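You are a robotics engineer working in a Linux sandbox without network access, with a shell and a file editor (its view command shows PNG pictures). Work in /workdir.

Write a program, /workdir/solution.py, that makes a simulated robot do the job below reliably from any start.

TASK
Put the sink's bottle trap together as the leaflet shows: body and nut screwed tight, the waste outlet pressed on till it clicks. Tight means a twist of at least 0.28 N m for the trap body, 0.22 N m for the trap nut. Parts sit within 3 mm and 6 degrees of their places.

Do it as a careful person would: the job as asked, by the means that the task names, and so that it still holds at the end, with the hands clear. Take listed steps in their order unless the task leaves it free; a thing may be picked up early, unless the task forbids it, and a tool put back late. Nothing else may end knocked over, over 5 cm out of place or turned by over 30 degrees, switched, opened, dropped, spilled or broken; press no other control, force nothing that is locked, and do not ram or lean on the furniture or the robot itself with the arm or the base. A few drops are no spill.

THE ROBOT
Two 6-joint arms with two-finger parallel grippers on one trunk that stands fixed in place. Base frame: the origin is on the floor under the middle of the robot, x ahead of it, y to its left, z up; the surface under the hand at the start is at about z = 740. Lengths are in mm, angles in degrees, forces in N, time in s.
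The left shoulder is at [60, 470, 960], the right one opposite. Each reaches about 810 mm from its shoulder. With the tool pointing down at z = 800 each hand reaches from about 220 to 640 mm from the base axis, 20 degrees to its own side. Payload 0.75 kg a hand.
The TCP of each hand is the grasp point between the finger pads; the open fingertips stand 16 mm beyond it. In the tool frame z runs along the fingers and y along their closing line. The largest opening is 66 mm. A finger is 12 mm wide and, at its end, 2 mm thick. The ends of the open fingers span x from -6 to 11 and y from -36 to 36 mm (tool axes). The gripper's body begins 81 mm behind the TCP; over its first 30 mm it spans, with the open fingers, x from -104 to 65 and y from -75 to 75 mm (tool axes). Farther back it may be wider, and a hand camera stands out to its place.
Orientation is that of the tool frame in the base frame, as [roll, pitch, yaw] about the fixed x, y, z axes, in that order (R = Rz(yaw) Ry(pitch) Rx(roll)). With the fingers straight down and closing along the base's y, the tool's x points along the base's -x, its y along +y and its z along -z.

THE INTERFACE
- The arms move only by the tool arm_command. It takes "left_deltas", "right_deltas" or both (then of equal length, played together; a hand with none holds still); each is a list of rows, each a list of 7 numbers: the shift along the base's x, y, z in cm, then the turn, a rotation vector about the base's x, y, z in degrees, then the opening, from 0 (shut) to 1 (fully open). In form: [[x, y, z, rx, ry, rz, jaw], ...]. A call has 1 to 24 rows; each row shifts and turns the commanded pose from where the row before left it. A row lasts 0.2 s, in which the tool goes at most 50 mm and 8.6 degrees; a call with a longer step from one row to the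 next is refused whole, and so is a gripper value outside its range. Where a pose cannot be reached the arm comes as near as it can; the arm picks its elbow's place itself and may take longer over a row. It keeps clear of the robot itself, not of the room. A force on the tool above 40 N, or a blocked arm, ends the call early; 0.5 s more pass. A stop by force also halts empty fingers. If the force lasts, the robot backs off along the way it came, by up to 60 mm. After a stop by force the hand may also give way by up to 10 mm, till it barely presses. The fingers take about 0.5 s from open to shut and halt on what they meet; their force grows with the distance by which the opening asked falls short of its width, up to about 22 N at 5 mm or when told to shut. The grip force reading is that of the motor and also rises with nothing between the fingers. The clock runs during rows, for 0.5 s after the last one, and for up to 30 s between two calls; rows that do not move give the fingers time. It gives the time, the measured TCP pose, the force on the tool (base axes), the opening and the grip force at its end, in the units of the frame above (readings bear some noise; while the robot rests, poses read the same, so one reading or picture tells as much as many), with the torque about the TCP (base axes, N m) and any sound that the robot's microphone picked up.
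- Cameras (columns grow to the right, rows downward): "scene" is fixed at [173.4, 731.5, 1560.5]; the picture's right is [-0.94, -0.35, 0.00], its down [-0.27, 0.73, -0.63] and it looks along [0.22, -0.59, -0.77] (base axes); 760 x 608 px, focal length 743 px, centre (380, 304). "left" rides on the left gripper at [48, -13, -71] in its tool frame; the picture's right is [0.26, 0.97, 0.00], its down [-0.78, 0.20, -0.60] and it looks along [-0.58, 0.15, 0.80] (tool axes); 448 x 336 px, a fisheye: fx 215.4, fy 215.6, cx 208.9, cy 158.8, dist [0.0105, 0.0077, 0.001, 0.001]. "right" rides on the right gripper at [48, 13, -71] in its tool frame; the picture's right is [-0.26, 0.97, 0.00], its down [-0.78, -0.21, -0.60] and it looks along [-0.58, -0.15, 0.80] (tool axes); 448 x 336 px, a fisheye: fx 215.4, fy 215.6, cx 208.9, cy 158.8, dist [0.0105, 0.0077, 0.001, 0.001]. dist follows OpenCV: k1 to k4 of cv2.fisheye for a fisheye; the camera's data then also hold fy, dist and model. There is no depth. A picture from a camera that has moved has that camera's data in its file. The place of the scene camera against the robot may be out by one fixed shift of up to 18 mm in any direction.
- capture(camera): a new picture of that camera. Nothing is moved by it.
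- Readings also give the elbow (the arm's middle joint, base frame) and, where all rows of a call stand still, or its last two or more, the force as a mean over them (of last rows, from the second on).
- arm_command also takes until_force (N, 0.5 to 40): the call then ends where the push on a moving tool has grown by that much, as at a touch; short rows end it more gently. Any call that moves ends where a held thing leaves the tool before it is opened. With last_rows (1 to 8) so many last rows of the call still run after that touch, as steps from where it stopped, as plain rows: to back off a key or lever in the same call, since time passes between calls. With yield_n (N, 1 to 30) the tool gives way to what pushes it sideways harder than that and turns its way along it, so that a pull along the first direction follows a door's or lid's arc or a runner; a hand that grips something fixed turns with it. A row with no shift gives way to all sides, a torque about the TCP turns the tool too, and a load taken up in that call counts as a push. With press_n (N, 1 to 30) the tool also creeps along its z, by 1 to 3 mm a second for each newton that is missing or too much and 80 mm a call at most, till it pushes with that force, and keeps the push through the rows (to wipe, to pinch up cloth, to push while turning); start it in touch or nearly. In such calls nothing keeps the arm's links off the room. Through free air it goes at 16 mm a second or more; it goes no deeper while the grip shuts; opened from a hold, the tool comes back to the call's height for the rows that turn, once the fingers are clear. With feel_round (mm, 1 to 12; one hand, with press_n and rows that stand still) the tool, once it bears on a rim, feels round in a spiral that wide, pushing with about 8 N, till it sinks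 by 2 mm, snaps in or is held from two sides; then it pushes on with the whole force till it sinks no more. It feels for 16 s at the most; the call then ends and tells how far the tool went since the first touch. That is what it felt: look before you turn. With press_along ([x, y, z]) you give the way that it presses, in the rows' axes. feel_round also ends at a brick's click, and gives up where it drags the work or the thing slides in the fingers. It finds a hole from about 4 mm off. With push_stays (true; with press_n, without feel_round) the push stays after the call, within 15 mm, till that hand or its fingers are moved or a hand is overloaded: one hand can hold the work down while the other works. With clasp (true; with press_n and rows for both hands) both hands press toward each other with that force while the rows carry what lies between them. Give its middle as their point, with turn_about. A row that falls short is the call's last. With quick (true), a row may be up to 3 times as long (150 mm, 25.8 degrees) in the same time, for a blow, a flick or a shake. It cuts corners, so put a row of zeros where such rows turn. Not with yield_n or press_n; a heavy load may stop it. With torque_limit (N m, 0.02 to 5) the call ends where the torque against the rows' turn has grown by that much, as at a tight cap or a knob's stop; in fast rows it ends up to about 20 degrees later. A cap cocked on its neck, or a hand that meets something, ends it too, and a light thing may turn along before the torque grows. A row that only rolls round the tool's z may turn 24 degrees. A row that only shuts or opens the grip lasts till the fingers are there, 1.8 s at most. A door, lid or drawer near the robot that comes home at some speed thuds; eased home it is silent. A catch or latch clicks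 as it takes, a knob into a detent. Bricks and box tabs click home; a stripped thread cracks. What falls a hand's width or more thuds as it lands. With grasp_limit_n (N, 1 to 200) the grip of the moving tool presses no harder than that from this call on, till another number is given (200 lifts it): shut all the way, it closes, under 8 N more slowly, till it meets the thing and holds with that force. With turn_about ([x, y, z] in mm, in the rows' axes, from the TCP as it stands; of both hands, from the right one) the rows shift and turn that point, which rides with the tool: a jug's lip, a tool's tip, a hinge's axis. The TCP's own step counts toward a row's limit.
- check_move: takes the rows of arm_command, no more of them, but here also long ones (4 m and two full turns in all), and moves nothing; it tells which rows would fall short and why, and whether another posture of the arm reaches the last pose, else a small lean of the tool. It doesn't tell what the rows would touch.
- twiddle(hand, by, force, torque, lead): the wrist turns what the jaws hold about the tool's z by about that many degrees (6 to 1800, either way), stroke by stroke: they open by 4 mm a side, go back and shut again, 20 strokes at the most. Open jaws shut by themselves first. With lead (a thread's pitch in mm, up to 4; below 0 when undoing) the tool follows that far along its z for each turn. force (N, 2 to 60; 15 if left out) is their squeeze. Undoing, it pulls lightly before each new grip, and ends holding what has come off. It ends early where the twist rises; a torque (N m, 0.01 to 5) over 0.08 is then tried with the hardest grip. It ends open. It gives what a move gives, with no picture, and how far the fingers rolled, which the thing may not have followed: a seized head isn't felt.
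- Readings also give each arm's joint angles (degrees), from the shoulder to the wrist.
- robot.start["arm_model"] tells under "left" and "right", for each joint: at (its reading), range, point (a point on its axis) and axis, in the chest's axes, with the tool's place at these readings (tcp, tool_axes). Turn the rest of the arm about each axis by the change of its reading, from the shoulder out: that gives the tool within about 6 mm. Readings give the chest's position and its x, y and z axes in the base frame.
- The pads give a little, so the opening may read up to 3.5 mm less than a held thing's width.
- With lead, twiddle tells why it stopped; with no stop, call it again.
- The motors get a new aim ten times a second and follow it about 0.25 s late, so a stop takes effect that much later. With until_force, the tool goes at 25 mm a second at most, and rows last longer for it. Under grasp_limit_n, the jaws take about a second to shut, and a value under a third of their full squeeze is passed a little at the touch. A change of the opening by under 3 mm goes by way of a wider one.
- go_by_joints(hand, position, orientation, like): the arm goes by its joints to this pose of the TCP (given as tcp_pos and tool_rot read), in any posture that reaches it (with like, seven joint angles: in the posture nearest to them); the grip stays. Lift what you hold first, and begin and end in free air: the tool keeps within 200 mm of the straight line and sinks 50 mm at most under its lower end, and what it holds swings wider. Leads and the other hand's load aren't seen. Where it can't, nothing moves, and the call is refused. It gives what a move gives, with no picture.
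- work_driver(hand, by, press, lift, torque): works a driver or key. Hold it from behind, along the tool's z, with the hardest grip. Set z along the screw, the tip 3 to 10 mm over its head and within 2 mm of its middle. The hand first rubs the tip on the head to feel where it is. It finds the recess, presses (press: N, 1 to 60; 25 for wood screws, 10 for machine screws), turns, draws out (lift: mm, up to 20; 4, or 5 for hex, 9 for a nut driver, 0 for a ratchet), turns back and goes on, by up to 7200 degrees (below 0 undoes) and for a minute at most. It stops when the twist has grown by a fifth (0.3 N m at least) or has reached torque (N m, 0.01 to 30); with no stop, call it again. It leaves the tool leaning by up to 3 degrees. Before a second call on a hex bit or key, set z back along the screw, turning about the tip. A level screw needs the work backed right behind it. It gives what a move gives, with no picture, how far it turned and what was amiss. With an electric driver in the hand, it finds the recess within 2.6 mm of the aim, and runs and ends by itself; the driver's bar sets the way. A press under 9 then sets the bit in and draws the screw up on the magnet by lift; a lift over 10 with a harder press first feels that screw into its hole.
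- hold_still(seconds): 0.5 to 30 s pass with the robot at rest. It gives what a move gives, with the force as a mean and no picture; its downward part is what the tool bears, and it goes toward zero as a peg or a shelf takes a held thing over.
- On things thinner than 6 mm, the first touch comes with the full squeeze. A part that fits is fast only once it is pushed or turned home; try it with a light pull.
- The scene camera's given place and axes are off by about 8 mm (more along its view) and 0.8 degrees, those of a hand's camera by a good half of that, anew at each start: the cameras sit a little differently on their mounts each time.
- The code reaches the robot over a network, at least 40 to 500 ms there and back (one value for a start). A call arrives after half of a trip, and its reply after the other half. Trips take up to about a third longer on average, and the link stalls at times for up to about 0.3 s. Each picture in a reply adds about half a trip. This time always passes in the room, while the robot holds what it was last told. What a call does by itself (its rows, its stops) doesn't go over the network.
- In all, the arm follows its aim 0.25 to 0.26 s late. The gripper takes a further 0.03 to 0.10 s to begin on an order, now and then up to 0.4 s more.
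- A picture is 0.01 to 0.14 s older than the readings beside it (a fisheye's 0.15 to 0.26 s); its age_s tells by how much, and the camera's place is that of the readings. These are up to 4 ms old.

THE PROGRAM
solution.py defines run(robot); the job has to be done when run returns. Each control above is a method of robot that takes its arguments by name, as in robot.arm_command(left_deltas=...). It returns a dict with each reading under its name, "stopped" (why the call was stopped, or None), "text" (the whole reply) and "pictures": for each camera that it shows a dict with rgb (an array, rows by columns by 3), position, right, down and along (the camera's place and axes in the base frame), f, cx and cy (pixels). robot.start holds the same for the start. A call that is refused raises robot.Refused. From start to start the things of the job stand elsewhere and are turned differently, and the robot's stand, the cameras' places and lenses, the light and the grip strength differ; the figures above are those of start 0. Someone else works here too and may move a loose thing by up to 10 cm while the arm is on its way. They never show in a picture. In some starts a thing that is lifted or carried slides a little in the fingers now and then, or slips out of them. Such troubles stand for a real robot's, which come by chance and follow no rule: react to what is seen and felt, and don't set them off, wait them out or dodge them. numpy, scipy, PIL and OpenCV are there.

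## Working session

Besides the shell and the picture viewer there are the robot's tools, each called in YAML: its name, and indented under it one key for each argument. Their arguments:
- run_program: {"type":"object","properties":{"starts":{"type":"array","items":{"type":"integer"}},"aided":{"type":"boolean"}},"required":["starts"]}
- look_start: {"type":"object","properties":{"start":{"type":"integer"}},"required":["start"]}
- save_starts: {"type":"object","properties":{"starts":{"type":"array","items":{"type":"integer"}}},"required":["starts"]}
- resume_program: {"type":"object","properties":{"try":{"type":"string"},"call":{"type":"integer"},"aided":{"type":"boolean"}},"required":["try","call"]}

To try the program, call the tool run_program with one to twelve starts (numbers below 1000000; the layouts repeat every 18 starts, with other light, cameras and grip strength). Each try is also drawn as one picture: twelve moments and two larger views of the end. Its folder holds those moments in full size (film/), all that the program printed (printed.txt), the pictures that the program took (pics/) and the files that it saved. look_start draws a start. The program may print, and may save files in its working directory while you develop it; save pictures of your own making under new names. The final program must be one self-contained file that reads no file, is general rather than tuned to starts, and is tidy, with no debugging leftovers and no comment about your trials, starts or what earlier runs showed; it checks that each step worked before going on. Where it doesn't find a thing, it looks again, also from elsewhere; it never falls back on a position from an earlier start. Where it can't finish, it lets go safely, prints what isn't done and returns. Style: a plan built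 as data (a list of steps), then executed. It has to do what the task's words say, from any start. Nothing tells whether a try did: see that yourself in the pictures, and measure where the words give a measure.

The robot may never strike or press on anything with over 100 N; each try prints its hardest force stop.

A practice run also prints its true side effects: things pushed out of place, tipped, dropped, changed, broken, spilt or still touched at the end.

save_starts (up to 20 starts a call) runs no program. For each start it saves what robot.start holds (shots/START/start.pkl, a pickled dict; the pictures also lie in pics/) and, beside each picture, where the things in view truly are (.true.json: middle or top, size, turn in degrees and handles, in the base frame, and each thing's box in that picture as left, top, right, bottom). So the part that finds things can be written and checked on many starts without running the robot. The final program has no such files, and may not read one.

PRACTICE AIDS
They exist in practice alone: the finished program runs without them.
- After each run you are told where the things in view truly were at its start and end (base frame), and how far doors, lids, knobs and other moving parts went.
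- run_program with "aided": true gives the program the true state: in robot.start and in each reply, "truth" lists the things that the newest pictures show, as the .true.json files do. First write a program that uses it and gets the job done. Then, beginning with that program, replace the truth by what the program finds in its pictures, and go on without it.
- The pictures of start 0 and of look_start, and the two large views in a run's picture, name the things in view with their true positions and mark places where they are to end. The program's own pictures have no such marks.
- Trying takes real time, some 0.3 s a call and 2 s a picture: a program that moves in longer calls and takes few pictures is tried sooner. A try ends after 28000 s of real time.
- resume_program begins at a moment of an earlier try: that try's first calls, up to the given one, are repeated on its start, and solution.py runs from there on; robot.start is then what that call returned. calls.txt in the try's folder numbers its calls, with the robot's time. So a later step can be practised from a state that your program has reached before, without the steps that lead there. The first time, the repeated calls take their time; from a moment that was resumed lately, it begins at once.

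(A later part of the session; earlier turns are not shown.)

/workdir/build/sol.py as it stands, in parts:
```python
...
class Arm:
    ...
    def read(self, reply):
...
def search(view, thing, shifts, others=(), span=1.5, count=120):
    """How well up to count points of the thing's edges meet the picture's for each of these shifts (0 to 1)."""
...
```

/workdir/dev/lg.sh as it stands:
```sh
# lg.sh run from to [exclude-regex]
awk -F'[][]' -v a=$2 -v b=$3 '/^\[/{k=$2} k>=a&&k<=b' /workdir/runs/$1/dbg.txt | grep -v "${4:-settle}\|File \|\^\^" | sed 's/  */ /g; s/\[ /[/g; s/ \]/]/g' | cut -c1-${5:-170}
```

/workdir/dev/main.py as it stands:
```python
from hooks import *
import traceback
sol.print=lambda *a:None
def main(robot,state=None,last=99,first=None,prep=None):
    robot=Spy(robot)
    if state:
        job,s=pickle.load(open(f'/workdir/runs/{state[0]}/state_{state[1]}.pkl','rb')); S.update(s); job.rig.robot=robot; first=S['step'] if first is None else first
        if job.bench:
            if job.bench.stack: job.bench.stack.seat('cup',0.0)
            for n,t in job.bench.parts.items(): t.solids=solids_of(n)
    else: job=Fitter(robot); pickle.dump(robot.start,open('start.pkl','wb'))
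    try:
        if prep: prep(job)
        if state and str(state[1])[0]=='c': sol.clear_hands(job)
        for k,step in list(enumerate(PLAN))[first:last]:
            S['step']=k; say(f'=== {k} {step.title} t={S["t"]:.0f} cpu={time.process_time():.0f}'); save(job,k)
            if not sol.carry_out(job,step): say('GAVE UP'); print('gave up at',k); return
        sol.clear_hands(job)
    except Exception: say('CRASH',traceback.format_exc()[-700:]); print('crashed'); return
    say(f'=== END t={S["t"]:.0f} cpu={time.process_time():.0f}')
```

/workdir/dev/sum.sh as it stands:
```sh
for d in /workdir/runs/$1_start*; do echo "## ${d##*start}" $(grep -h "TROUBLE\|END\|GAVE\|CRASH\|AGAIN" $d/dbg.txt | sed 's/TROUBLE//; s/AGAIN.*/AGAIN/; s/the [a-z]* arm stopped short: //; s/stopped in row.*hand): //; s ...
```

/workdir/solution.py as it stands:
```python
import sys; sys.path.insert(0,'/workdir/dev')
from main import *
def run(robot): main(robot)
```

run_program:
  starts: [400,401,404,406,408,409,412,413,414,415,416,417]
  aided: true

```text
start 400: the program ran to its end; ended at 1483 s after 723 calls; force stops 0; side effects: none; picture: runs/033_start400/film.png
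truly, at the start (base frame, mm): trap cup middle [531.0, 24.0, 773.0], turned 31.0 degrees; black trap seal middle [288.0, 322.0, 754.0], turned -88.0 degrees; inlet pipe middle [513.0, -89.0, 794.0], turned -12.0 degrees; red washer middle [496.0, 129.0, 744.0], turned 94.0 degrees; waste sieve middle [441.0, 25.0, 758.0], turned 137.0 degrees; trap body middle [382.0, 312.0, 786.0], turned -115.0 degrees; trap nut middle [303.0, 95.0, 752.0], turned 19.0 degrees; waste outlet middle [562.0, -194.0, 761.0], turned 106.0 degrees; blue tray middle [354.0, 289.0, 746.0], turned -88.0 degrees; blue tray middle [409.0, -131.0, 746.0], turned -88.0 degrees; bottle trap leaflet middle [705.0, 216.0, 873.0], turned -87.0 degrees
truly, at the end (base frame, mm): trap cup middle [341.0, -3.0, 773.0], turned -129.0 degrees; black trap seal middle [341.0, -3.0, 794.0], turned 140.0 degrees; inlet pipe middle [341.0, -3.0, 886.0], turned 130.0 degrees; waste sieve middle [341.0, -3.0, 959.0], turned -168.0 degrees; trap body middle [346.0, 10.0, 838.0], turned 70.0 degrees; trap nut middle [341.0, -3.0, 881.0], turned 97.0 degrees; waste outlet middle [341.0, -3.0, 941.0], turned -100.0 degrees; blue tray middle [354.0, 289.0, 746.0], turned -88.0 degrees; blue tray middle [409.0, -139.0, 746.0], turned -87.0 degrees

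start 401: the program ran to its end; ended at 959 s after 591 calls; force stops 0; side effects: none; picture: runs/033_start401/film.png
truly, at the start (base frame, mm): trap cup middle [432.0, 115.0, 773.0], turned 38.0 degrees; black trap seal middle [349.0, 396.0, 754.0], turned -83.0 degrees; inlet pipe middle [449.0, -57.0, 794.0], turned -59.0 degrees; red washer middle [336.0, 138.0, 744.0], turned -15.0 degrees; waste sieve middle [536.0, 183.0, 758.0], turned -159.0 degrees; trap body middle [369.0, 306.0, 786.0], turned 166.0 degrees; trap nut middle [380.0, -84.0, 756.0], turned -168.0 degrees; waste outlet middle [553.0, -36.0, 761.0], turned -108.0 degrees; blue tray middle [408.0, -70.0, 746.0], turned -76.0 degrees; blue tray middle [418.0, 370.0, 746.0], turned -83.0 degrees
truly, at the end (base frame, mm): trap cup middle [371.0, 67.0, 773.0], turned -98.0 degrees; black trap seal middle [371.0, 67.0, 794.0], turned 178.0 degrees; waste sieve middle [370.0, 66.0, 959.0], turned -161.0 degrees; trap body middle [376.0, 80.0, 838.0], turned 68.0 degrees; trap nut middle [371.0, 67.0, 881.0], turned 180.0 degrees; waste outlet middle [371.0, 66.0, 941.0], turned -58.0 degrees; blue tray middle [418.0, 370.0, 746.0], turned -83.0 degrees; blue tray middle [408.0, -70.0, 746.0], turned -76.0 degrees; bottle trap leaflet middle [697.0, 296.0, 873.0], turned -95.0 degrees

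start 404: the program ran to its end; ended at 1630 s after 822 calls; force stops 0; side effects: none; picture: runs/033_start404/film.png
truly, at the start (base frame, mm): trap cup middle [463.0, 209.0, 773.0], turned -28.0 degrees; black trap seal middle [266.0, 413.0, 754.0], turned -94.0 degrees; inlet pipe middle [372.0, 234.0, 790.0], turned -29.0 degrees; red washer middle [405.0, 107.0, 744.0], turned 162.0 degrees; waste sieve middle [345.0, -8.0, 762.0], turned -29.0 degrees; trap body middle [376.0, 320.0, 786.0], turned 173.0 degrees; trap nut middle [310.0, 87.0, 752.0], turned 108.0 degrees; waste outlet middle [506.0, -116.0, 761.0], turned -4.0 degrees; blue tray middle [358.0, -25.0, 746.0], turned -90.0 degrees; blue tray middle [329.0, 374.0, 746.0], turned -94.0 degrees; bottle trap leaflet middle [646.0, 311.0, 873.0], turned -92.0 degrees
truly, at the end (base frame, mm): trap cup middle [363.0, -164.0, 773.0], turned -100.0 degrees; black trap seal middle [362.0, -165.0, 794.0], turned 141.0 degrees; inlet pipe middle [363.0, -164.0, 886.0], turned -79.0 degrees; waste sieve middle [363.0, -164.0, 959.0], turned -42.0 degrees; trap body middle [371.0, -176.0, 838.0], turned -56.0 degrees; trap nut middle [363.0, -164.0, 881.0], turned 60.0 degrees; waste outlet middle [363.0, -164.0, 941.0], turned 52.0 degrees; blue tray middle [329.0, 374.0, 746.0], turned -94.0 degrees; bottle trap leaflet middle [646.0, 311.0, 873.0], turned -92.0 degrees; blue tray middle [359.0, -31.0, 746.0], turned -91.0 degrees

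start 406: the program ran to its end; ended at 1025 s after 593 calls; force stops 0; side effects: none; picture: runs/033_start406/film.png
truly, at the start (base frame, mm): trap cup middle [523.0, 5.0, 773.0], turned 81.0 degrees; black trap seal middle [337.0, 316.0, 754.0], turned -88.0 degrees; inlet pipe middle [302.0, 27.0, 790.0], turned 137.0 degrees; red washer middle [516.0, 146.0, 744.0], turned -91.0 degrees; waste sieve middle [389.0, 29.0, 758.0], turned -137.0 degrees; trap body middle [443.0, 346.0, 786.0], turned 2.0 degrees; trap nut middle [357.0, 109.0, 752.0], turned -123.0 degrees; waste outlet middle [570.0, -106.0, 761.0], turned 43.0 degrees; blue tray middle [347.0, -144.0, 746.0], turned -96.0 degrees; blue tray middle [403.0, 283.0, 746.0], turned -88.0 degrees
truly, at the end (base frame, mm): trap cup middle [415.0, -173.0, 777.0], turned 106.0 degrees; black trap seal middle [415.0, -174.0, 798.0], turned 88.0 degrees; inlet pipe middle [415.0, -173.0, 890.0], turned 114.0 degrees; waste sieve middle [415.0, -172.0, 963.0], turned -154.0 degrees; trap body middle [424.0, -185.0, 842.0], turned -51.0 degrees; trap nut middle [415.0, -173.0, 885.0], turned -172.0 degrees; waste outlet middle [415.0, -173.0, 945.0], turned 47.0 degrees; blue tray middle [403.0, 283.0, 746.0], turned -88.0 degrees; blue tray middle [348.0, -144.0, 746.0], turned -95.0 degrees

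start 408: the program ran to its end; ended at 1014 s after 627 calls; force stops 0; side effects: none; picture: runs/033_start408/film.png
truly, at the start (base frame, mm): trap cup middle [512.0, 49.0, 773.0], turned 14.0 degrees; black trap seal middle [366.0, 317.0, 754.0], turned -96.0 degrees; inlet pipe middle [555.0, -107.0, 790.0], turned 172.0 degrees; red washer middle [304.0, 118.0, 744.0], turned -44.0 degrees; waste sieve middle [424.0, -79.0, 762.0], turned -180.0 degrees; trap body middle [401.0, 96.0, 782.0], turned 43.0 degrees; trap nut middle [283.0, 14.0, 752.0], turned 72.0 degrees; waste outlet middle [527.0, -283.0, 761.0], turned 81.0 degrees; blue tray middle [408.0, -125.0, 746.0], turned -90.0 degrees; blue tray middle [427.0, 275.0, 746.0], turned -96.0 degrees
truly, at the end (base frame, mm): trap cup middle [344.0, -166.0, 777.0], turned -51.0 degrees; black trap seal middle [344.0, -165.0, 798.0], turned 22.0 degrees; inlet pipe middle [344.0, -166.0, 890.0], turned 170.0 degrees; waste sieve middle [343.0, -166.0, 963.0], turned -179.0 degrees; trap body middle [352.0, -178.0, 842.0], turned -56.0 degrees; trap nut middle [344.0, -166.0, 885.0], turned 29.0 degrees; waste outlet middle [344.0, -166.0, 945.0], turned 106.0 degrees; blue tray middle [427.0, 275.0, 746.0], turned -96.0 degrees; blue tray middle [409.0, -125.0, 746.0], turned -90.0 degrees

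start 409: the program ran to its end; ended at 1023 s after 605 calls; force stops 0; side effects: none; picture: runs/033_start409/film.png
truly, at the start (base frame, mm): trap cup middle [396.0, 90.0, 773.0], turned 177.0 degrees; black trap seal middle [284.0, 345.0, 754.0], turned -88.0 degrees; inlet pipe middle [443.0, -189.0, 790.0], turned -138.0 degrees; red washer middle [234.0, 153.0, 744.0], turned 23.0 degrees; waste sieve middle [301.0, 43.0, 758.0], turned -135.0 degrees; trap body middle [400.0, 299.0, 786.0], turned 100.0 degrees; trap nut middle [475.0, 127.0, 752.0], turned -169.0 degrees; waste outlet middle [333.0, -204.0, 761.0], turned 87.0 degrees; blue tray middle [358.0, -75.0, 746.0], turned -90.0 degrees; blue tray middle [351.0, 312.0, 746.0], turned -88.0 degrees; bottle trap leaflet middle [654.0, 253.0, 873.0], turned -90.0 degrees
truly, at the end (base frame, mm): trap cup middle [392.0, 65.0, 773.0], turned -171.0 degrees; black trap seal middle [392.0, 65.0, 794.0], turned -46.0 degrees; inlet pipe middle [392.0, 65.0, 886.0], turned -110.0 degrees; waste sieve middle [392.0, 65.0, 959.0], turned -142.0 degrees; trap body middle [397.0, 78.0, 838.0], turned 68.0 degrees; trap nut middle [392.0, 65.0, 881.0], turned -106.0 degrees; waste outlet middle [392.0, 65.0, 941.0], turned 69.0 degrees; blue tray middle [351.0, 312.0, 746.0], turned -88.0 degrees; bottle trap leaflet middle [654.0, 253.0, 873.0], turned -90.0 degrees; blue tray middle [358.0, -75.0, 746.0], turned -90.0 degrees

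start 412: the program ran to its end; ended at 967 s after 547 calls; force stops 0; side effects: none; picture: runs/033_start412/film.png
truly, at the start (base frame, mm): trap cup middle [327.0, 172.0, 773.0], turned -84.0 degrees; black trap seal middle [402.0, 371.0, 754.0], turned -94.0 degrees; inlet pipe middle [540.0, 77.0, 790.0], turned -17.0 degrees; red washer middle [337.0, 61.0, 744.0], turned -107.0 degrees; waste sieve middle [425.0, -60.0, 762.0], turned 112.0 degrees; trap body middle [455.0, 120.0, 782.0], turned -74.0 degrees; trap nut middle [462.0, -231.0, 752.0], turned -74.0 degrees; waste outlet middle [555.0, 151.0, 761.0], turned -100.0 degrees; blue tray middle [464.0, 332.0, 746.0], turned -94.0 degrees; blue tray middle [453.0, -78.0, 746.0], turned -91.0 degrees; bottle trap leaflet middle [769.0, 248.0, 873.0], turned -94.0 degrees
truly, at the end (base frame, mm): trap cup middle [341.0, 187.0, 773.0], turned 82.0 degrees; inlet pipe middle [341.0, 187.0, 886.0], turned -26.0 degrees; waste sieve middle [341.0, 187.0, 959.0], turned 120.0 degrees; trap body middle [344.0, 201.0, 838.0], turned 75.0 degrees; trap nut middle [341.0, 187.0, 881.0], turned -136.0 degrees; waste outlet middle [341.0, 187.0, 941.0], turned -111.0 degrees; blue tray middle [464.0, 332.0, 746.0], turned -94.0 degrees; blue tray middle [453.0, -78.0, 746.0], turned -91.0 degrees

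start 413: the program ran to its end; ended at 951 s after 569 calls; force stops 0; side effects: none; picture: runs/033_start413/film.png
truly, at the start (base frame, mm): trap cup middle [491.0, 200.0, 773.0], turned 139.0 degrees; black trap seal middle [356.0, 432.0, 754.0], turned -93.0 degrees; inlet pipe middle [575.0, -33.0, 790.0], turned 118.0 degrees; red washer middle [346.0, 241.0, 744.0], turned -63.0 degrees; waste sieve middle [291.0, 146.0, 758.0], turned 154.0 degrees; trap body middle [459.0, 447.0, 786.0], turned 86.0 degrees; trap nut middle [423.0, -189.0, 752.0], turned 116.0 degrees; waste outlet middle [397.0, 156.0, 761.0], turned -78.0 degrees; blue tray middle [408.0, -25.0, 746.0], turned -90.0 degrees; blue tray middle [419.0, 393.0, 746.0], turned -93.0 degrees
truly, at the end (base frame, mm): trap cup middle [352.0, -7.0, 777.0], turned 35.0 degrees; black trap seal middle [352.0, -7.0, 798.0], turned 79.0 degrees; inlet pipe middle [353.0, -7.0, 890.0], turned 21.0 degrees; waste sieve middle [353.0, -7.0, 963.0], turned 150.0 degrees; trap body middle [361.0, -18.0, 842.0], turned -51.0 degrees; trap nut middle [352.0, -7.0, 885.0], turned 10.0 degrees; waste outlet middle [353.0, -7.0, 945.0], turned -95.0 degrees; blue tray middle [419.0, 393.0, 746.0], turned -93.0 degrees; bottle trap leaflet middle [706.0, 287.0, 873.0], turned -101.0 degrees

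start 414: the program ran to its end; ended at 838 s after 513 calls; force stops 0; side effects: none; picture: runs/033_start414/film.png
truly, at the start (base frame, mm): trap cup middle [391.0, 165.0, 773.0], turned -10.0 degrees; black trap seal middle [327.0, 378.0, 754.0], turned -81.0 degrees; inlet pipe middle [531.0, 204.0, 790.0], turned 147.0 degrees; red washer middle [274.0, 160.0, 744.0], turned -125.0 degrees; waste sieve middle [517.0, 131.0, 758.0], turned 79.0 degrees; trap body middle [450.0, 327.0, 786.0], turned 83.0 degrees; trap nut middle [331.0, -172.0, 752.0], turned 65.0 degrees; waste outlet middle [322.0, 17.0, 765.0], turned -52.0 degrees; blue tray middle [408.0, -25.0, 746.0], turned -90.0 degrees; blue tray middle [397.0, 354.0, 746.0], turned -81.0 degrees; bottle trap leaflet middle [678.0, 355.0, 873.0], turned -88.0 degrees
truly, at the end (base frame, mm): trap cup middle [388.0, 117.0, 773.0], turned 11.0 degrees; black trap seal middle [388.0, 116.0, 794.0], turned -60.0 degrees; inlet pipe middle [388.0, 117.0, 886.0], turned 155.0 degrees; waste sieve middle [388.0, 117.0, 959.0], turned 67.0 degrees; trap body middle [393.0, 131.0, 838.0], turned 72.0 degrees; trap nut middle [388.0, 117.0, 881.0], turned 25.0 degrees; waste outlet middle [388.0, 117.0, 941.0], turned -40.0 degrees; blue tray middle [397.0, 354.0, 746.0], turned -81.0 degrees; bottle trap leaflet middle [678.0, 355.0, 873.0], turned -88.0 degrees

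start 415: the program ran to its end; ended at 2067 s after 1098 calls; force stops 0; side effects: trap waste on the floor; picture: runs/033_start415/film.png
truly, at the start (base frame, mm): trap cup middle [533.0, 184.0, 773.0], turned -43.0 degrees; black trap seal middle [417.0, 397.0, 754.0], turned -90.0 degrees; inlet pipe middle [381.0, -7.0, 794.0], turned 24.0 degrees; red washer middle [446.0, 150.0, 744.0], turned 102.0 degrees; waste sieve middle [313.0, 151.0, 758.0], turned 167.0 degrees; trap body middle [530.0, 389.0, 786.0], turned -29.0 degrees; trap nut middle [405.0, -157.0, 752.0], turned -154.0 degrees; waste outlet middle [538.0, -178.0, 761.0], turned -175.0 degrees; blue tray middle [458.0, -25.0, 746.0], turned -90.0 degrees; blue tray middle [482.0, 363.0, 746.0], turned -90.0 degrees
truly, at the end (base frame, mm): trap cup middle [361.0, 225.0, 773.0], turned 92.0 degrees; black trap seal middle [360.0, 225.0, 794.0], turned 125.0 degrees; inlet pipe middle [361.0, 225.0, 886.0], turned 40.0 degrees; waste sieve middle [313.0, 151.0, 758.0], turned 167.0 degrees; trap body middle [364.0, 239.0, 838.0], turned 77.0 degrees; trap nut middle [361.0, 225.0, 881.0], turned 101.0 degrees; blue tray middle [482.0, 363.0, 746.0], turned -90.0 degrees
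gave up at 9

start 416: the program ran to its end; ended at 1077 s after 603 calls; force stops 0; side effects: none; picture: runs/033_start416/film.png
truly, at the start (base frame, mm): trap cup middle [437.0, 70.0, 773.0], turned -110.0 degrees; black trap seal middle [293.0, 299.0, 754.0], turned -96.0 degrees; inlet pipe middle [515.0, -203.0, 790.0], turned -65.0 degrees; red washer middle [272.0, -5.0, 744.0], turned -63.0 degrees; waste sieve middle [455.0, -26.0, 758.0], turned 35.0 degrees; trap body middle [454.0, 279.0, 786.0], turned -61.0 degrees; trap nut middle [283.0, 75.0, 752.0], turned 158.0 degrees; waste outlet middle [301.0, -225.0, 765.0], turned -158.0 degrees; blue tray middle [354.0, 257.0, 746.0], turned -96.0 degrees; blue tray middle [344.0, -197.0, 746.0], turned -82.0 degrees; bottle trap leaflet middle [643.0, 138.0, 873.0], turned -83.0 degrees
truly, at the end (base frame, mm): trap cup middle [390.0, 78.0, 773.0], turned 47.0 degrees; black trap seal middle [390.0, 77.0, 794.0], turned 80.0 degrees; inlet pipe middle [390.0, 78.0, 886.0], turned -34.0 degrees; waste sieve middle [390.0, 78.0, 959.0], turned 45.0 degrees; trap body middle [395.0, 91.0, 838.0], turned 68.0 degrees; trap nut middle [390.0, 78.0, 881.0], turned 145.0 degrees; waste outlet middle [390.0, 78.0, 941.0], turned 167.0 degrees; blue tray middle [354.0, 257.0, 746.0], turned -96.0 degrees; blue tray middle [344.0, -197.0, 746.0], turned -82.0 degrees

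start 417: the program ran to its end; ended at 1048 s after 556 calls; force stops 0; side effects: none; picture: runs/033_start417/film.png
truly, at the start (base frame, mm): trap cup middle [482.0, 104.0, 773.0], turned -96.0 degrees; black trap seal middle [393.0, 350.0, 754.0], turned -90.0 degrees; inlet pipe middle [427.0, -183.0, 790.0], turned 120.0 degrees; red washer middle [343.0, 431.0, 744.0], turned 163.0 degrees; waste sieve middle [529.0, -210.0, 758.0], turned -111.0 degrees; trap body middle [385.0, 98.0, 782.0], turned 59.0 degrees; trap nut middle [552.0, -44.0, 756.0], turned 101.0 degrees; waste outlet middle [579.0, 46.0, 761.0], turned -105.0 degrees; blue tray middle [458.0, -75.0, 746.0], turned -90.0 degrees; blue tray middle [458.0, 315.0, 746.0], turned -90.0 degrees
truly, at the end (base frame, mm): trap cup middle [384.0, -67.0, 777.0], turned 156.0 degrees; black trap seal middle [384.0, -67.0, 798.0], turned -98.0 degrees; inlet pipe middle [384.0, -67.0, 890.0], turned 101.0 degrees; waste sieve middle [384.0, -68.0, 963.0], turned -87.0 degrees; trap body middle [394.0, -78.0, 842.0], turned -48.0 degrees; trap nut middle [384.0, -67.0, 885.0], turned 135.0 degrees; waste outlet middle [384.0, -67.0, 945.0], turned -109.0 degrees; blue tray middle [458.0, 315.0, 746.0], turned -90.0 degrees; blue tray middle [459.0, -74.0, 746.0], turned -90.0 degrees
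```

```bash
cd /workdir && cp runs/032_start400/solution.py solution.py; sh dev/sum.sh 033; python3 - <<'E'
import glob,re
for d in sorted(glob.glob('runs/033_start*')):
    a=[];h=[];k=[];kh=[]
    for l in open(d+'/dbg.txt'):
        m=re.search(r'twist Mz (\S+) fr (\S+) lag \S+ holder (\S+)',l)
        if m: a.append(round(100*float(m[1]))); fr=m[2]; h.append(round(-100*float(m[3])))
        m=re.search(r'held Mz (\S+) holder (\S+)',l)
        if m: k.append(round(100*float(m[1]))); kh.append(round(-100*float(m[2])))
        if 'twisted' in l: print(d[-3:],l.split()[3],'fr',fr,*a[-12:],'|',*k,'| holder',*h[:1],'..',*kh); a=[];h=[];k=[];kh=[]
E
```

```text
## 400 [143] AGAIN [160] AGAIN [171] AGAIN [181] AGAIN [192] AGAIN [568] the held thing left the tool [723] === END t=1483 cpu=93
## 401 [531] AGAIN [577] AGAIN [591] === END t=959 cpu=63
## 404 [146] AGAIN [256] the held thing left the tool [506] AGAIN [550] the washer is not seen at its seat [822] === END t=1630 cpu=109
## 406 [593] === END t=1025 cpu=66
## 408 [317] AGAIN [331] AGAIN [392] AGAIN [431] AGAIN [627] === END t=1014 cpu=66
## 409 [285] AGAIN [298] AGAIN [605] === END t=1023 cpu=77
## 412 [547] === END t=967 cpu=65
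## 413 [338] AGAIN [348] AGAIN [569] === END t=951 cpu=62
## 414 [243] AGAIN [495] AGAIN [513] === END t=838 cpu=63
## 415 [280] AGAIN [321] AGAIN [546] the held thing left the tool [657] the outlet can't be seen [766] the outlet can't be seen [875] the outlet can't be seen [984] the outlet can't be seen [1093] the outlet can't be seen [1098] GAVE UP
## 416 [263] AGAIN [271] AGAIN [282] AGAIN [297] AGAIN [337] AGAIN [384] AGAIN [603] === END t=1077 cpu=63
## 417 [556] === END t=1048 cpu=65
400 body fr 0.04 41 53 | 45 37 36 33 | holder 34 .. 40 33 33 25
400 nut fr 0.06 20 31 38 42 | 31 25 18 21 | holder 11 .. 25 15 18 16
401 body fr 0.05 36 37 30 47 | 46 42 36 29 | holder 31 .. 41 33 33 24
401 nut fr 0.06 23 27 27 36 34 39 42 | 36 25 22 19 | holder 15 .. 29 24 11 13
404 body fr 0.06 50 | 39 34 35 27 | holder 37 .. 30 26 24 23
404 nut fr 0.09 21 25 28 41 47 | 31 20 17 19 | holder 13 .. 19 15 14 11
406 body fr 0.08 47 60 | 54 48 41 38 | holder 39 .. 47 38 34 32
406 nut fr 0.06 23 27 34 40 51 | 30 27 23 19 | holder 13 .. 29 21 20 13
408 body fr 0.05 40 48 | 42 33 36 32 | holder 39 .. 39 32 30 26
408 nut fr 0.10 19 29 33 39 49 | 34 23 20 17 | holder 14 .. 25 19 16 9
409 body fr 0.06 48 | 41 38 34 31 | holder 36 .. 33 25 29 25
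409 nut fr 0.02 21 26 26 28 41 | 26 23 20 16 | holder 10 .. 20 17 14 15
412 body fr 0.03 47 | 39 36 31 29 | holder 42 .. 33 30 31 30
412 nut fr 0.07 21 25 38 35 56 | 34 23 18 17 | holder 15 .. 25 21 20 12
413 body fr 0.04 39 44 52 | 46 39 40 32 | holder 30 .. 44 37 36 32
413 nut fr 0.06 22 26 28 38 44 | 30 22 22 21 | holder 13 .. 22 16 15 13
414 body fr 0.00 41 53 | 52 45 42 41 | holder 33 .. 42 39 38 34
414 nut fr 0.01 21 26 35 38 | 29 22 20 20 | holder 12 .. 26 18 14 13
415 body fr 0.03 51 | 42 37 35 28 | holder 41 .. 35 34 29 27
415 nut fr 0.05 20 30 33 42 | 29 6 13 9 | holder 15 .. 21 6 4 0
416 body fr 0.08 49 69 | 59 53 46 41 | holder 43 .. 52 44 44 38
416 nut fr 0.09 24 30 33 50 | 28 25 20 15 | holder 22 .. 24 19 18 14
417 body fr 0.07 39 53 | 50 45 38 36 | holder 39 .. 44 33 35 33
417 nut fr 0.02 23 28 36 43 | 27 23 19 19 | holder 18 .. 30 15 18 14
```

```bash
cd /workdir && sh dev/lg.sh 033_start415 528 560 | head -40; echo; sh dev/lg.sh 033_start400 550 600 | head -40
```

```text
[529] sight outlet moved [-0.5 2.3 1.9] err [-0.6 -0.3 4.8] tilt [0.3 -0.4] q 0.74 298
[534] sight outlet moved [-0. 0.3 -0.2] err [-0.7 -0. 4.5] tilt [0.2 -0.2] q 0.72 320
[544] shut outlet 58.8 miss [0.8 0.4 -0.8] F [-1.9 4. 0.8]
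[545] travel left [383.2 207.5 1006.5] level 998 spare 0 ends 9 24
[546] REPLY arm_command {'stopped': 'stopped in row 8 (left hand): the held thing left the tool; the commanded pose is now the measured one', 'heard': 'thud'}
[546] TROUBLE the left arm stopped short: stopped in row 8 (left hand): the held thing left the tool; the commanded pose is now the measured one
[548] travel left [300. 380. 1000.] level 964 spare 20 ends 60 60
[554] travel right [223.4 -16.6 860.] level 860 spare 10 ends 60 35
[557] travel right [260.4 -62.7 860.] level 854 spare 8 ends 32 47
[560] travel right [319.6 -64. 860.] level 858 spare 28 ends 48 60

[550] stack moved [-3.5 -0.4 0.6] err [2.4 1.1 1.8] tilt [0.3 -0.4] q 0.86/276
[550] === 9 press the outlet on t=1139 cpu=71
[550] grasps [1.4]
[550] travel left [300. 380. 1000.] level 968 spare 4 ends 22 60
[552] grasp outlet right tilt 8 heading -3 bank 0 outlet [562. -194.] z740 yaw106 t0
[552] travel right [559.9 -191.4 823.9] level 824 spare 4 ends 60 26
[554] sight outlet moved [0.9 -2.6 2.1] err [-1.4 0.7 2.1] tilt [0.9 -0.1] q 0.76 311
[556] sight outlet moved [0.3 0.2 0.2] err [-1. 1.2 2.2] tilt [1.4 -0.2] q 0.78 333
[566] shut outlet 58.1 miss [-1.3 -2.2 -0.6] F [6.7 4. -0.5]
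[567] travel right [353.8 16.7 1007.9] level 1018 spare 4 ends 0 18
[568] REPLY arm_command {'stopped': 'stopped in row 9 (right hand): the held thing left the tool; the commanded pose is now the measured one'}
[568] TROUBLE the right arm stopped short: stopped in row 9 (right hand): the held thing left the tool; the commanded pose is now the measured one
[570] travel right [300. -380. 1000.] level 977 spare 35 ends 60 60
[576] travel right [491.5 -170.6 860.] level 860 spare 35 ends 60 60
[579] travel right [495.5 -229.6 860.] level 853 spare 35 ends 60 60
[582] travel right [543.3 -264.5 860.] level 857 spare 35 ends 60 60
[584] strange [(array([730. , -287.5]), 0.15), (array([550., -125.]), 0.06), (array([500. , 32.5]), 0.06), (array([502.5, -265.]), 0.06)]
[585] travel right [612.2 -269.5 860.] level 858 spare 35 ends 60 60
[588] travel right [626.8 -315.6 860.] level 856 spare 35 ends 60 60
[591] travel right [637.6 -362.8 860.] level 860 spare 35 ends 60 60
[593] recognise outlet [(77, 180.0), (76, 180.0), (75, 180.0), (48, 180.0), (48, 170.0)] outlet [729. -283.] z740 yaw-69 t180
[594] move outlet to [350.1 -152.9 774.] lean 179 to 91 at 9
[594] grasp outlet right tilt 45 heading 360 bank 0 outlet [729. -283.] z740 yaw-69 t180
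[594] travel right [722.2 -281.6 823.5] level 843 spare 4 ends 60 24
[596] sight outlet moved [-1.1 1.3 0.] err [-2. 2.8 45.1] tilt [97. 150.6] q 0.86 211
[599] sight outlet moved [-0.3 0.3 -0.8] err [-2.3 3.1 44.3] tilt [112.3 139.5] q 0.81 235
```

```bash
cd /workdir && cat dev/slides.py | head -40; grep -h -B3 "REPLY.*held thing" runs/0{20,24,26,30,31,33}_start*/dbg.txt | grep "travel\|REPLY\|shut" | sed 's/REPLY arm_command//; s/the held thing left the tool; the commanded pose is now the measured one//; s/  */ /g' | grep "stopped" | cut -c1-150 | head -50
```

```text
import sys,glob,re,numpy as np
for run in sys.argv[1:]:
  for d in sorted(glob.glob(f'/workdir/runs/{run}_start*')):
    out=[];name=''
    for l in open(d+'/dbg.txt'):
        w=l.split()
        if len(w)>2 and w[1]=='shut': name=w[2]
        if len(w)>2 and w[1]=='load':
            a,b=[np.array(x.split(),float) for x in re.findall(r'\[([^\]]*)\]',l)[1:3]]
            if np.linalg.norm(b)>2.5 or np.linalg.norm(a)>6: out.append(f"{w[0]}{name} ({b[0]:.0f},{b[2]:.0f}) {a[1]:.0f}°")
        if 'REPLY' in l and 'left the tool' in l: out.append(f'{w[0]}{name} OUT')
    print(d[-3:],*out[:9])
[152] {'stopped': 'stopped in row 1 (right hand): ', 'stopped in row 1 (right hand)': 'the held thing left the tool; the commanded pose is now the mea
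[105] {'stopped': 'stopped in row 9 (left hand): ', 'stopped in row 9 (left hand)': 'the held thing left the tool; the commanded pose is now the measu
[78] {'stopped': 'stopped in row 24 (left hand): ', 'stopped in row 24 (left hand)': 'the held thing left the tool; the commanded pose is now the meas
[116] {'stopped': 'stopped in row 10 (left hand): '}
[198] {'stopped': 'stopped in row 11 (left hand): ', 'heard': 'thud'}
[530] {'stopped': 'stopped in row 2 (left hand): '}
[566] {'stopped': 'stopped in row 5 (left hand): '}
[389] {'stopped': 'stopped in row 1 (left hand): '}
[112] {'stopped': 'stopped in row 1 (right hand): '}
[88] {'stopped': 'stopped in row 4 (left hand): '}
[211] {'stopped': 'stopped in row 14 (left hand): '}
[55] {'stopped': 'stopped in row 7 (left hand): '}
[49] {'stopped': 'stopped in row 9 (left hand): '}
[548] {'stopped': 'stopped in row 5 (left hand): '}
[334] {'stopped': 'stopped in row 8 (right hand): '}
[475] {'stopped': 'stopped in row 5 (left hand): '}
[510] {'stopped': 'stopped in row 10 (left hand): '}
[578] {'stopped': 'stopped in row 8 (left hand): '}
[339] {'stopped': 'stopped in row 11 (right hand): '}
[496] {'stopped': 'stopped in row 16 (left hand): ', 'heard': 'thud'}
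[568] {'stopped': 'stopped in row 9 (right hand): '}
[256] {'stopped': 'stopped in row 4 (right hand): '}
[546] {'stopped': 'stopped in row 8 (left hand): ', 'heard': 'thud'}
```

```bash
cd /workdir && python3 dev/slides.py 033 026 024 | cut -c1-220; grep -n -i -A12 '"outlet"' src/31_profiles.py | head -30; grep -n -i -A8 '"sieve"' src/31_profiles.py | head -12; grep -h "sight outlet" runs/0{24,26,33}_start*/dbg.txt | sed 's/.*err//; s/tilt.*//' | tr -d '[]' | awk '{printf "%s ",$3}'
```

```text
400 [568]outlet OUT [638]outlet (-1,-3) 16°
401
404 [256]body OUT [800]sieve (2,-5) -0°
406
408 [85]seal (1,-0) 2° [376]washer (-2,-3) 0° [599]sieve (-1,5) -1° [601]sieve (2,-3) -0°
409
412
413 [514]outlet (1,5) 1° [550]sieve (2,5) -1°
414 [57]cup (-2,5) 0° [233]pipe (-2,-2) 0° [486]sieve (3,-5) 0°
415 [518]outlet (2,-0) -0° [546]outlet OUT
416
417
109
110
140 [176]sieve (1,2) -1° [318]cup (-2,-2) -0°
206 [146]seal (-2,-2) -1° [154]seal (-0,3) 0° [651]sieve (3,-5) 1°
209
211
216
217
218 [541]sieve (-2,2) -0°
219
220 [296]washer (-3,-0) -2°
221 [612]sieve (3,-5) -0°
109 [262]pipe (1,-3) -0° [264]pipe (-1,2) 1°
110
111 [116]body OUT [198]body OUT [239]body (1,4) 2° [737]sieve (3,-3) -1°
112 [111]body (-1,3) 0° [538]sieve (-1,2) -0°
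116 [802]sieve (3,-5) -0°
117 [550]sieve (-2,4) -1°
120 [354]pipe (-2,2) -2° [660]sieve (2,-1) -0°
123 [530]outlet OUT [566]outlet OUT [646]sieve (-3,6) -1°
131
133
137
140 [83]seal (3,-1) 1°
17:    "outlet": [Solid([(17, 0, WHITE, FAINT), (19.9, 0, WHITE, FAINT), (19.9, 17.8, STEEL, FAINT),
18-                      (26.5, 24.2, STEEL, FAINT), (26.5, 39.5, STEEL, FAINT), (29.5, 39.5, STEEL, FAINT),
19-                      (29.5, 41.5, STEEL, 0.5), (24.9, 42.7, STEEL, 1.5), (23.1, 24.3, STEEL, 0.5),
20-                      (18.9, 19.1, STEEL, 0.7), (11.8, 18.7, STEEL, 0.7), (11.8, 16.8, STEEL, FAINT),
21-                      (17, 16.8, WHITE, 0)])],
22-    "sieve": [Solid([(0, 0, STEEL, 0), (18.1, 0, STEEL, FAINT), (21.5, 6.1, STEEL, FAINT), (21.8, 16, STEEL, 0.5),
23-                     (19.8, 16.3, STEEL, 0.5), (19.8, 7, STEEL, 0), (17.1, 3.2, STEEL, 0.3), (2.4, 3.2, STEEL, 0),
24-                     (2.4, 25.4, STEEL, 0), (6.3, 25.4, STEEL, 0.5), (6.3, 36.5, STEEL, 1), (0, 36.5, STEEL, 0)])],
25-}
22:    "sieve": [Solid([(0, 0, STEEL, 0), (18.1, 0, STEEL, FAINT), (21.5, 6.1, STEEL, FAINT), (21.8, 16, STEEL, 0.5),
23-                     (19.8, 16.3, STEEL, 0.5), (19.8, 7, STEEL, 0), (17.1, 3.2, STEEL, 0.3), (2.4, 3.2, STEEL, 0),
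24-                     (2.4, 25.4, STEEL, 0), (6.3, 25.4, STEEL, 0.5), (6.3, 36.5, STEEL, 1), (0, 36.5, STEEL, 0)])],
25-}
1.9 1.8 3. 3. 3. 3.6 3.4 6. 5.8 2. 1.9 2.1 2.2 0.2 0.4 4.1 4. 2. 3.7 2.3 2.3 2.1 2.1 2.1 1.8 1.9 1.7 1.3 2.2 2.4 1.8 -0. 2.1 2.1 2. 2.1 39. 38.9 3.9 3.9 3.4 2.9 2.3 4. 1.7 1.6 1.9 2.2 2.1 2.2 1.9 1.8 2.7 2.8 3. 2.1 1.9 4.5 4.7 4. 3.7 1.8 1.6 2.1 2.2 45.1 44.3 43.9 39.4 39.1 2.6 2.4 2.2 1.9 1.5 3.9 4. 3.8 3.6 4. 4. 2.5 2.5 4. 4.1 4.1 4.2 4. 4. 1.9 1.8 2.8 4.8 4.5 2.2 2.6 4.2 4.2 
```

```bash
cd /workdir && sh dev/lg.sh 033_start400 120 215 "settle\|travel\|press" 190 | head -60; sh dev/lg.sh 033_start404 235 275 "settle\|press" | head -30
```

```text
[121] sight body moved [0. -0.2 0.] err [0.3 0.9 1.9] tilt [0.5 -1.6] yaw -1 q 0.74 258
[130] shut body 38.6 miss [-0.8 0.8 0.6] F [2.2 -0.6 -0.4]
[134] load change [0.4 1.3 -1.1] [0.6 -0.2 0.9] q 0.72 241 w 38.6
[134] stack moved [0.6 -0.4 -2.] err [1.4 -1. 0.2] tilt [0.2 0.2] q 0.87/65 rel [-1. -4.3 88.7] [0.7 -6. 85.]
[136] load change [0.2 -0. -0.1] [0.1 0.1 0.1] q 0.73 254 w 38.6
[136] stack moved [-0.2 0. 0.] err [1. -0.8 0.3] tilt [0.3 0.3] q 0.85/67 0.85/50 rel [-1.1 -0.9 74.7] [-0.3 -2. 73.]
[141] load change [-0.1 -0.3 0.2] [0. 0. -0.1] q 0.74 256 w 38.6
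[141] stack moved [0.4 -0.2 -0.] err [1.2 2.1 -2.7] tilt [0.4 0.4] q 0.89/65 0.84/49 0.38/56 rel [0.5 -0.8 70.3] [1.6 1.2 65.]
[141] hover [0.5 -0.8 70.3]
[142] entered [0.4 -1.8 67.] rim 66 F [-2.5 3.9 4.7]
[143] AGAIN [0.2 -2.2 66.8] F [-1. 1.5 9.7]
[146] load change [-0.1 0.4 -0.1] [0. -0. -0.1] q 0.75 259 w 38.6
[146] stack moved [-0.6 -1. 0.1] err [1. -1.1 -9.7] tilt [0.1 0.1] q 0.89/43 rel [0.1 0.8 76.4] [0.6 0.2 65.]
[151] load change [0. 0.1 0.1] [-0.1 0. -0.1] q 0.73 256 w 38.6
[151] stack moved [0.2 -0.1 -0.1] err [0.1 -0.2 0.2] tilt [0.2 0.2] q 0.88/43 0.78/54 rel [0.9 0.3 67.7] [0.7 0. 65.]
[159] hover [-1. 1.6 69.5]
[160] entered [0. 0.2 66.9] rim 66 F [-0.4 2.4 8.4]
[160] AGAIN [0. 0.2 66.9] F [-0.4 2.4 8.4]
[163] load change [-0. -0. -0.1] [0. -0. 0.3] q 0.74 260 w 38.6
[163] stack moved [-0.4 -2.3 0.] err [-0.1 0.3 -7.7] tilt [-0. -0.] q 0.88/45 rel [0.2 0.9 73.8] [-0.4 1.2 65.]
[167] load change [0. 0. 0.1] [-0. 0. -0.1] q 0.73 252 w 38.6
[167] stack moved [-0.6 -0.2 -0.2] err [1.3 1. -0.9] tilt [-0.1 -0.] q 0.78/49 0.82/48 rel [0.2 0.1 67.9] [0.6 1.2 65.]
[169] hover [0.2 -1.3 69.8]
[170] entered [0.7 -2.1 66.7] rim 66 F [-3.5 5.9 3.8]
[171] AGAIN [1.1 -3.1 66.8] F [-2.2 3.4 6.5]
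[174] load change [-0. 0.6 -0.2] [0.2 -0. 0.] q 0.71 252 w 38.6
[174] stack moved [-0.1 -2.5 0.] err [2.2 -2.5 -9.9] tilt [-0.1 -0.] q 0.89/47 rel [-0.2 1.3 77.] [0.6 1.2 65.]
[178] load change [-0. 0. -0.] [0. -0. 0.1] q 0.70 254 w 38.6
[178] stack moved [-0.1 -1.3 -0.1] err [1.2 0.2 -1.] tilt [-0.1 -0.1] q 0.77/42 0.80/54 rel [0.6 0.3 68.4] [0.7 1. 65.]
[179] hover [0.5 0.1 69.]
[180] entered [0.5 -2.2 66.9] rim 66 F [-2.5 4. 4.3]
[181] AGAIN [0.9 -2.9 66.8] F [-2.7 4.7 6.]
[184] load change [-0.2 0.6 -0.1] [0.2 0. 0.3] q 0.69 255 w 38.6
[184] stack moved [0.1 -2.1 0.1] err [2.1 -0.8 -11.9] tilt [0. 0.] q 0.90/46 rel [-0.5 1.2 77.8] [0.6 0.2 65.]
[190] load change [0. 0.1 0.] [-0.1 0. -0.2] q 0.69 251 w 38.6
[190] stack moved [-0.3 -0.4 0.1] err [0.7 -0. -1.8] tilt [0.1 0.] q 0.86/48 0.88/48 rel [0.1 0.3 68.6] [0.6 0.2 66.]
[190] hover [0.1 0.3 68.6]
[191] entered [-0.2 0.1 66.6] rim 66 F [-2.3 3.4 2.9]
[192] AGAIN [0.6 -1.2 66.6] F [-3.2 5.4 4.4]
[195] load change [0. 0.6 -0.1] [0. 0. 0.2] q 0.69 232 w 38.6
[195] stack moved [1.9 -1.6 0.1] err [1.6 -0.6 -9.7] tilt [0.1 0.1] q 0.90/47 rel [-0.5 1.1 76.3] [0.6 0.2 65.]
[198] load change [0.1 0. 0.1] [-0.1 0. -0.2] q 0.71 247 w 38.6
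[198] stack moved [-0.6 -1. 0.1] err [1. 0.6 -1.6] tilt [0.2 0.1] q 0.81/45 0.91/47 rel [-0. 0. 68.3] [0.6 0.2 65.]
[198] hover [-0. 0. 68.3]
[199] entered [0.6 -1.2 66.3] rim 66 F [-2.2 5.2 5.4]
[200] seated [1. -1.6 66.2] F [-3.6 6.8 7.7] body [335. -33.] z805 yaw-150 t1 | cup [346. -26.] z740 yaw4 t1
[203] stroke drop 2.6 F [1.3 -3.2 13.5] Mz 0.05 w 38.9 body [356. -16.] z803 yaw49 t0 | cup [347. -26.] z740 yaw1 t0
[207] stack moved [-2.9 4. 0.2] err [-1.1 2.5 0.7] tilt [-0.1 0.] q 0.46/283
[213] gripped body 39.0 miss [0.6 -0.7 -0.3]
[239] sight body moved [-0.7 0.5 -1.9] err [3.8 -1.1 1.2] tilt [-0.5 -0.9] yaw 1 q 0.70 236
[239] grasps [0.5]
[240] grasp body right tilt 0 heading 48 bank 0 body [425. -42.] z744 yaw150 t0
[240] travel right [440.7 -49.2 870.4] level 870 spare 3 ends 29 29
[242] sight body moved [0.9 0.5 0.1] err [4.7 -0.8 1.3] tilt [-0.7 -0.8] yaw 1 q 0.70 224
[245] sight body moved [-0.5 -0.1 0.1] err [4.4 -1. 1.5] tilt [-0.8 -0.9] yaw 0 q 0.70 251
[255] shut body 39.2 miss [2.8 2.2 1.7] F [-4.1 -4.9 1.]
[256] REPLY arm_command {'stopped': 'stopped in row 4 (right hand): the held thing left the tool; the commanded pose is now the measured one'}
[256] TROUBLE the right arm stopped short: stopped in row 4 (right hand): the held thing left the tool; the commanded pose is now the measured one
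[258] travel right [300. -380. 1000.] level 869 spare 35 ends 60 60
[264] travel right [369.1 -46.9 864.] level 870 spare 35 ends 60 60
[267] travel right [392.1 -101.3 864.] level 857 spare 20 ends 59 49
[270] travel right [448.7 -118.7 864.] level 861 spare 22 ends 47 48
[272] strange [(array([455., -45.]), 0.29), (array([542.5, -80.]), 0.06), (array([432.5, 50.]), 0.06), (array([365. , 57.5]), 0.06)]
[273] travel right [372. -45.5 860.] level 870 spare 29 ends 45 60
```

```bash
cd /workdir && cat > dev/seatstat.py <<'E'
import glob,re,sys,numpy as np,collections
seat=dict(seal=52,body=64.5,pipe=96,washer=140,nut=136.5,outlet=184,sieve=200); D=collections.defaultdict(list); A=collections.defaultdict(list)
for d in sorted(sum((glob.glob(f'/workdir/runs/{r}_start*') for r in sys.argv[1:]),[])):
    name=None; L=open(d+'/dbg.txt').read().split('\n')
    for k,l in enumerate(L):
        w=l.split()
        if len(w)<3: continue
        if w[1]=='shut': name=w[2]
        if w[1] in('seated','AGAIN'):
            v=[np.array(x.split(),float) for x in re.findall(r'\[([^\]]*)\]',l)[1:3]]
        if w[1]=='seated':
            z=[float(x) for x in re.findall(r' z(\d+)',l)]
            D[name].append((v[0][2]-seat[name],z[0]-z[1]-seat[name],d[-12:-9]+'_'+d[-3:]+w[0],'old' in l))
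        if w[1]=='AGAIN': A[name].append(f"{d[-3:]}:{v[0][2]:.1f}/{v[1][2]:.0f}N")
for n in seat:
    e=np.array([x[0] for x in D[n]]); print(n,len(e),'est',np.percentile(e,[0,10,50,90,100]).round(1),[(round(float(a),1),b,c,o) for a,b,c,o in D[n] if a>2.8][:6]); print('   again',len(A[n]),*A[n][:26])
E
python3 dev/seatstat.py 024 026 033 | cut -c1-500; sh dev/lg.sh 033_start404 490 575 "settle\|travel\|press" 190 | tail -32
```

```text
seal 34 est [-0.8 -0.6  0.6  1.9  6.1] [(6.1, 6.0, '033_408[92]', False), (2.9, 3.0, '033_414[87]', False)]
   again 3 123:63.8/5N 133:53.6/0N 404:57.9/1N
body 33 est [-3.1 -2.3 -1.2 -0.3  1.7] []
   again 5 400:66.8/10N 400:66.9/8N 400:66.8/6N 400:66.8/6N 400:66.6/4N
pipe 33 est [-2.8 -1.3 -0.2  0.8  1.7] []
   again 32 109:133.4/2N 111:137.9/5N 111:131.0/-1N 117:138.9/3N 120:139.7/11N 120:139.4/10N 120:138.3/9N 120:138.4/7N 120:139.4/7N 120:139.9/12N 120:139.3/7N 137:139.5/8N 137:140.0/6N 137:139.9/7N 137:133.6/1N 206:139.7/6N 209:132.7/-1N 211:138.6/4N 216:139.7/9N 218:140.4/7N 218:139.9/3N 404:133.6/-1N 408:138.6/5N 408:139.3/8N 409:140.2/4N 409:140.2/3N
washer 33 est [-1.1 -0.7 -0.1  0.4  0.4] []
   again 14 116:192.4/6N 120:192.0/1N 133:186.0/0N 137:191.9/2N 206:187.5/2N 217:189.1/1N 218:194.5/9N 218:193.8/4N 218:189.9/1N 408:189.8/0N 413:193.9/5N 413:190.3/2N 415:189.8/0N 416:193.5/3N
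nut 34 est [-1.4 -0.2  0.9  1.8  4.6] [(4.6, 2.5, '033_404[603]', False)]
   again 4 111:166.2/0N 117:168.6/-0N 408:167.8/-1N 416:167.0/-2N
outlet 32 est [-6.  -4.4 -3.  -2.3 -1. ] []
   again 2 206:189.8/-0N 401:189.4/0N
sieve 32 est [-3.  -1.1 -0.3  0.5  0.8] []
   again 5 137:216.2/0N 206:215.3/0N 221:213.3/-1N 401:216.9/1N 414:213.2/-3N
[508] down [-1.6 -0.8 105.] F [0.6 0.4 1.4]
[518] seated [3. 2.6 96.9] F [-3.8 -3.3 6.1] pipe [365. -162.] z836 yaw-74 t0 | cup [365. -161.] z740 yaw-101 t0
[523] stack moved [4.1 3. 0.1] err [2.7 -3.7 0.] tilt [-0.5 -0.4] q 0.82/260
[523] sits pipe 1.26 pipe [365. -161.] z836 yaw-74 t0 | cup [365. -161.] z740 yaw-101 t0
[523] === 6 slide the washer down the pipe t=1054 cpu=87
[523] grasps [6.]
[524] grasp washer right tilt 31 heading 75 bank 0 washer [405. 107.] z740 yaw162 t0
[526] sight washer moved [-3.3 1.9 0.2] err [2.7 2.1 0.2] tilt [0. -0.8] q 0.88 189
[530] sight washer moved [-0.3 -0.3 0.2] err [2.5 1.8 0.4] tilt [-0.2 -1.2] q 0.86 200
[532] shut washer 38.1 miss [-0.7 -0.2 0.2] F [-0.9 -2.3 3.4]
[535] load change [-0. 0.3 0.3] [-1. -0.2 -0.8] q 0.74 168 w 38.0
[535] stack moved [-1.9 -0.4 -1.5] err [0.7 -3.5 -1.5] tilt [-0.4 -0.4] q 0.85/183 rel [10.2 6.8 227.8] [9. 5. 229.]
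[537] load change [0. 0.2 -0.1] [0.1 0. -0.4] q 0.74 167 w 38.0
[537] stack moved [-0.3 0.4 0.] err [1. -3.4 -1.5] tilt [-0.4 -0.6] q 0.85/182 0.79/214 rel [2.1 -0.2 214.8] [1. -2. 215.]
[541] load change [0.1 -0. -0.5] [0.1 -0. -0.2] q 0.79 167 w 38.0
[541] stack moved [-0.1 -0. 0.2] err [1.2 -3.2 -1.3] tilt [-0.4 -0.7] q 0.86/183 0.79/214 0.73/236 rel [-0.1 0.4 200.2] [-1. -1. 200.]
[541] hover [-0.1 0.4 200.2]
[542] entered [-0.6 0.2 190.8] rim 196 F [-1.1 -1. -0.6]
[543] down [-0.1 0.3 148.] F [-0.4 0.4 2.2]
[545] seated [0.2 -0.1 140.4] F [-3.2 -1.8 6.7] washer [366. -163.] z880 yaw132 t0 | cup [365. -161.] z740 yaw-101 t0
[550] stack moved [0.5 -0.5 -0.2] err [1.7 -3.7 -1.5] tilt [-0.4 -0.7] q 0.73/306
[550] sits washer 0.57 washer [366. -162.] z880 yaw132 t0 | cup [365. -161.] z740 yaw-101 t0
[550] TROUBLE the washer is not seen at its seat
[557] stack moved [2.6 1.5 1.2] err [4.2 -1.9 -0.3] tilt [-0.3 -0.7] q 0.84/284
[559] stack moved [-0. -1. -0.4] err [4.3 -3.4 -0.7] tilt [-0.5 -0.7] q 0.82/284 0.78/297
[561] stack moved [0.5 0.3 0.1] err [5.3 -3.2 -0.6] tilt [-0.5 -0.8] q 0.83/283 0.78/297 0.74/287
[561] sits washer 0.83 0.76 0.75 washer [366. -162.] z880 yaw132 t0 | cup [365. -161.] z740 yaw-101 t0
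[561] === 7 screw the nut on t=1132 cpu=91
[561] grasps [4.3]
[562] grasp nut right tilt 8 heading 81 bank 0 nut [310. 87.] z740 yaw108 t0
[564] sight nut moved [-1.5 1. 0.1] err [4.5 0.7 2.1] tilt [-0.3 -0.9] q 0.89 232
[570] sight nut moved [-0.6 -0.2 0.] err [3.9 0.4 2.2] tilt [-0.5 -1.] q 0.89 247
```

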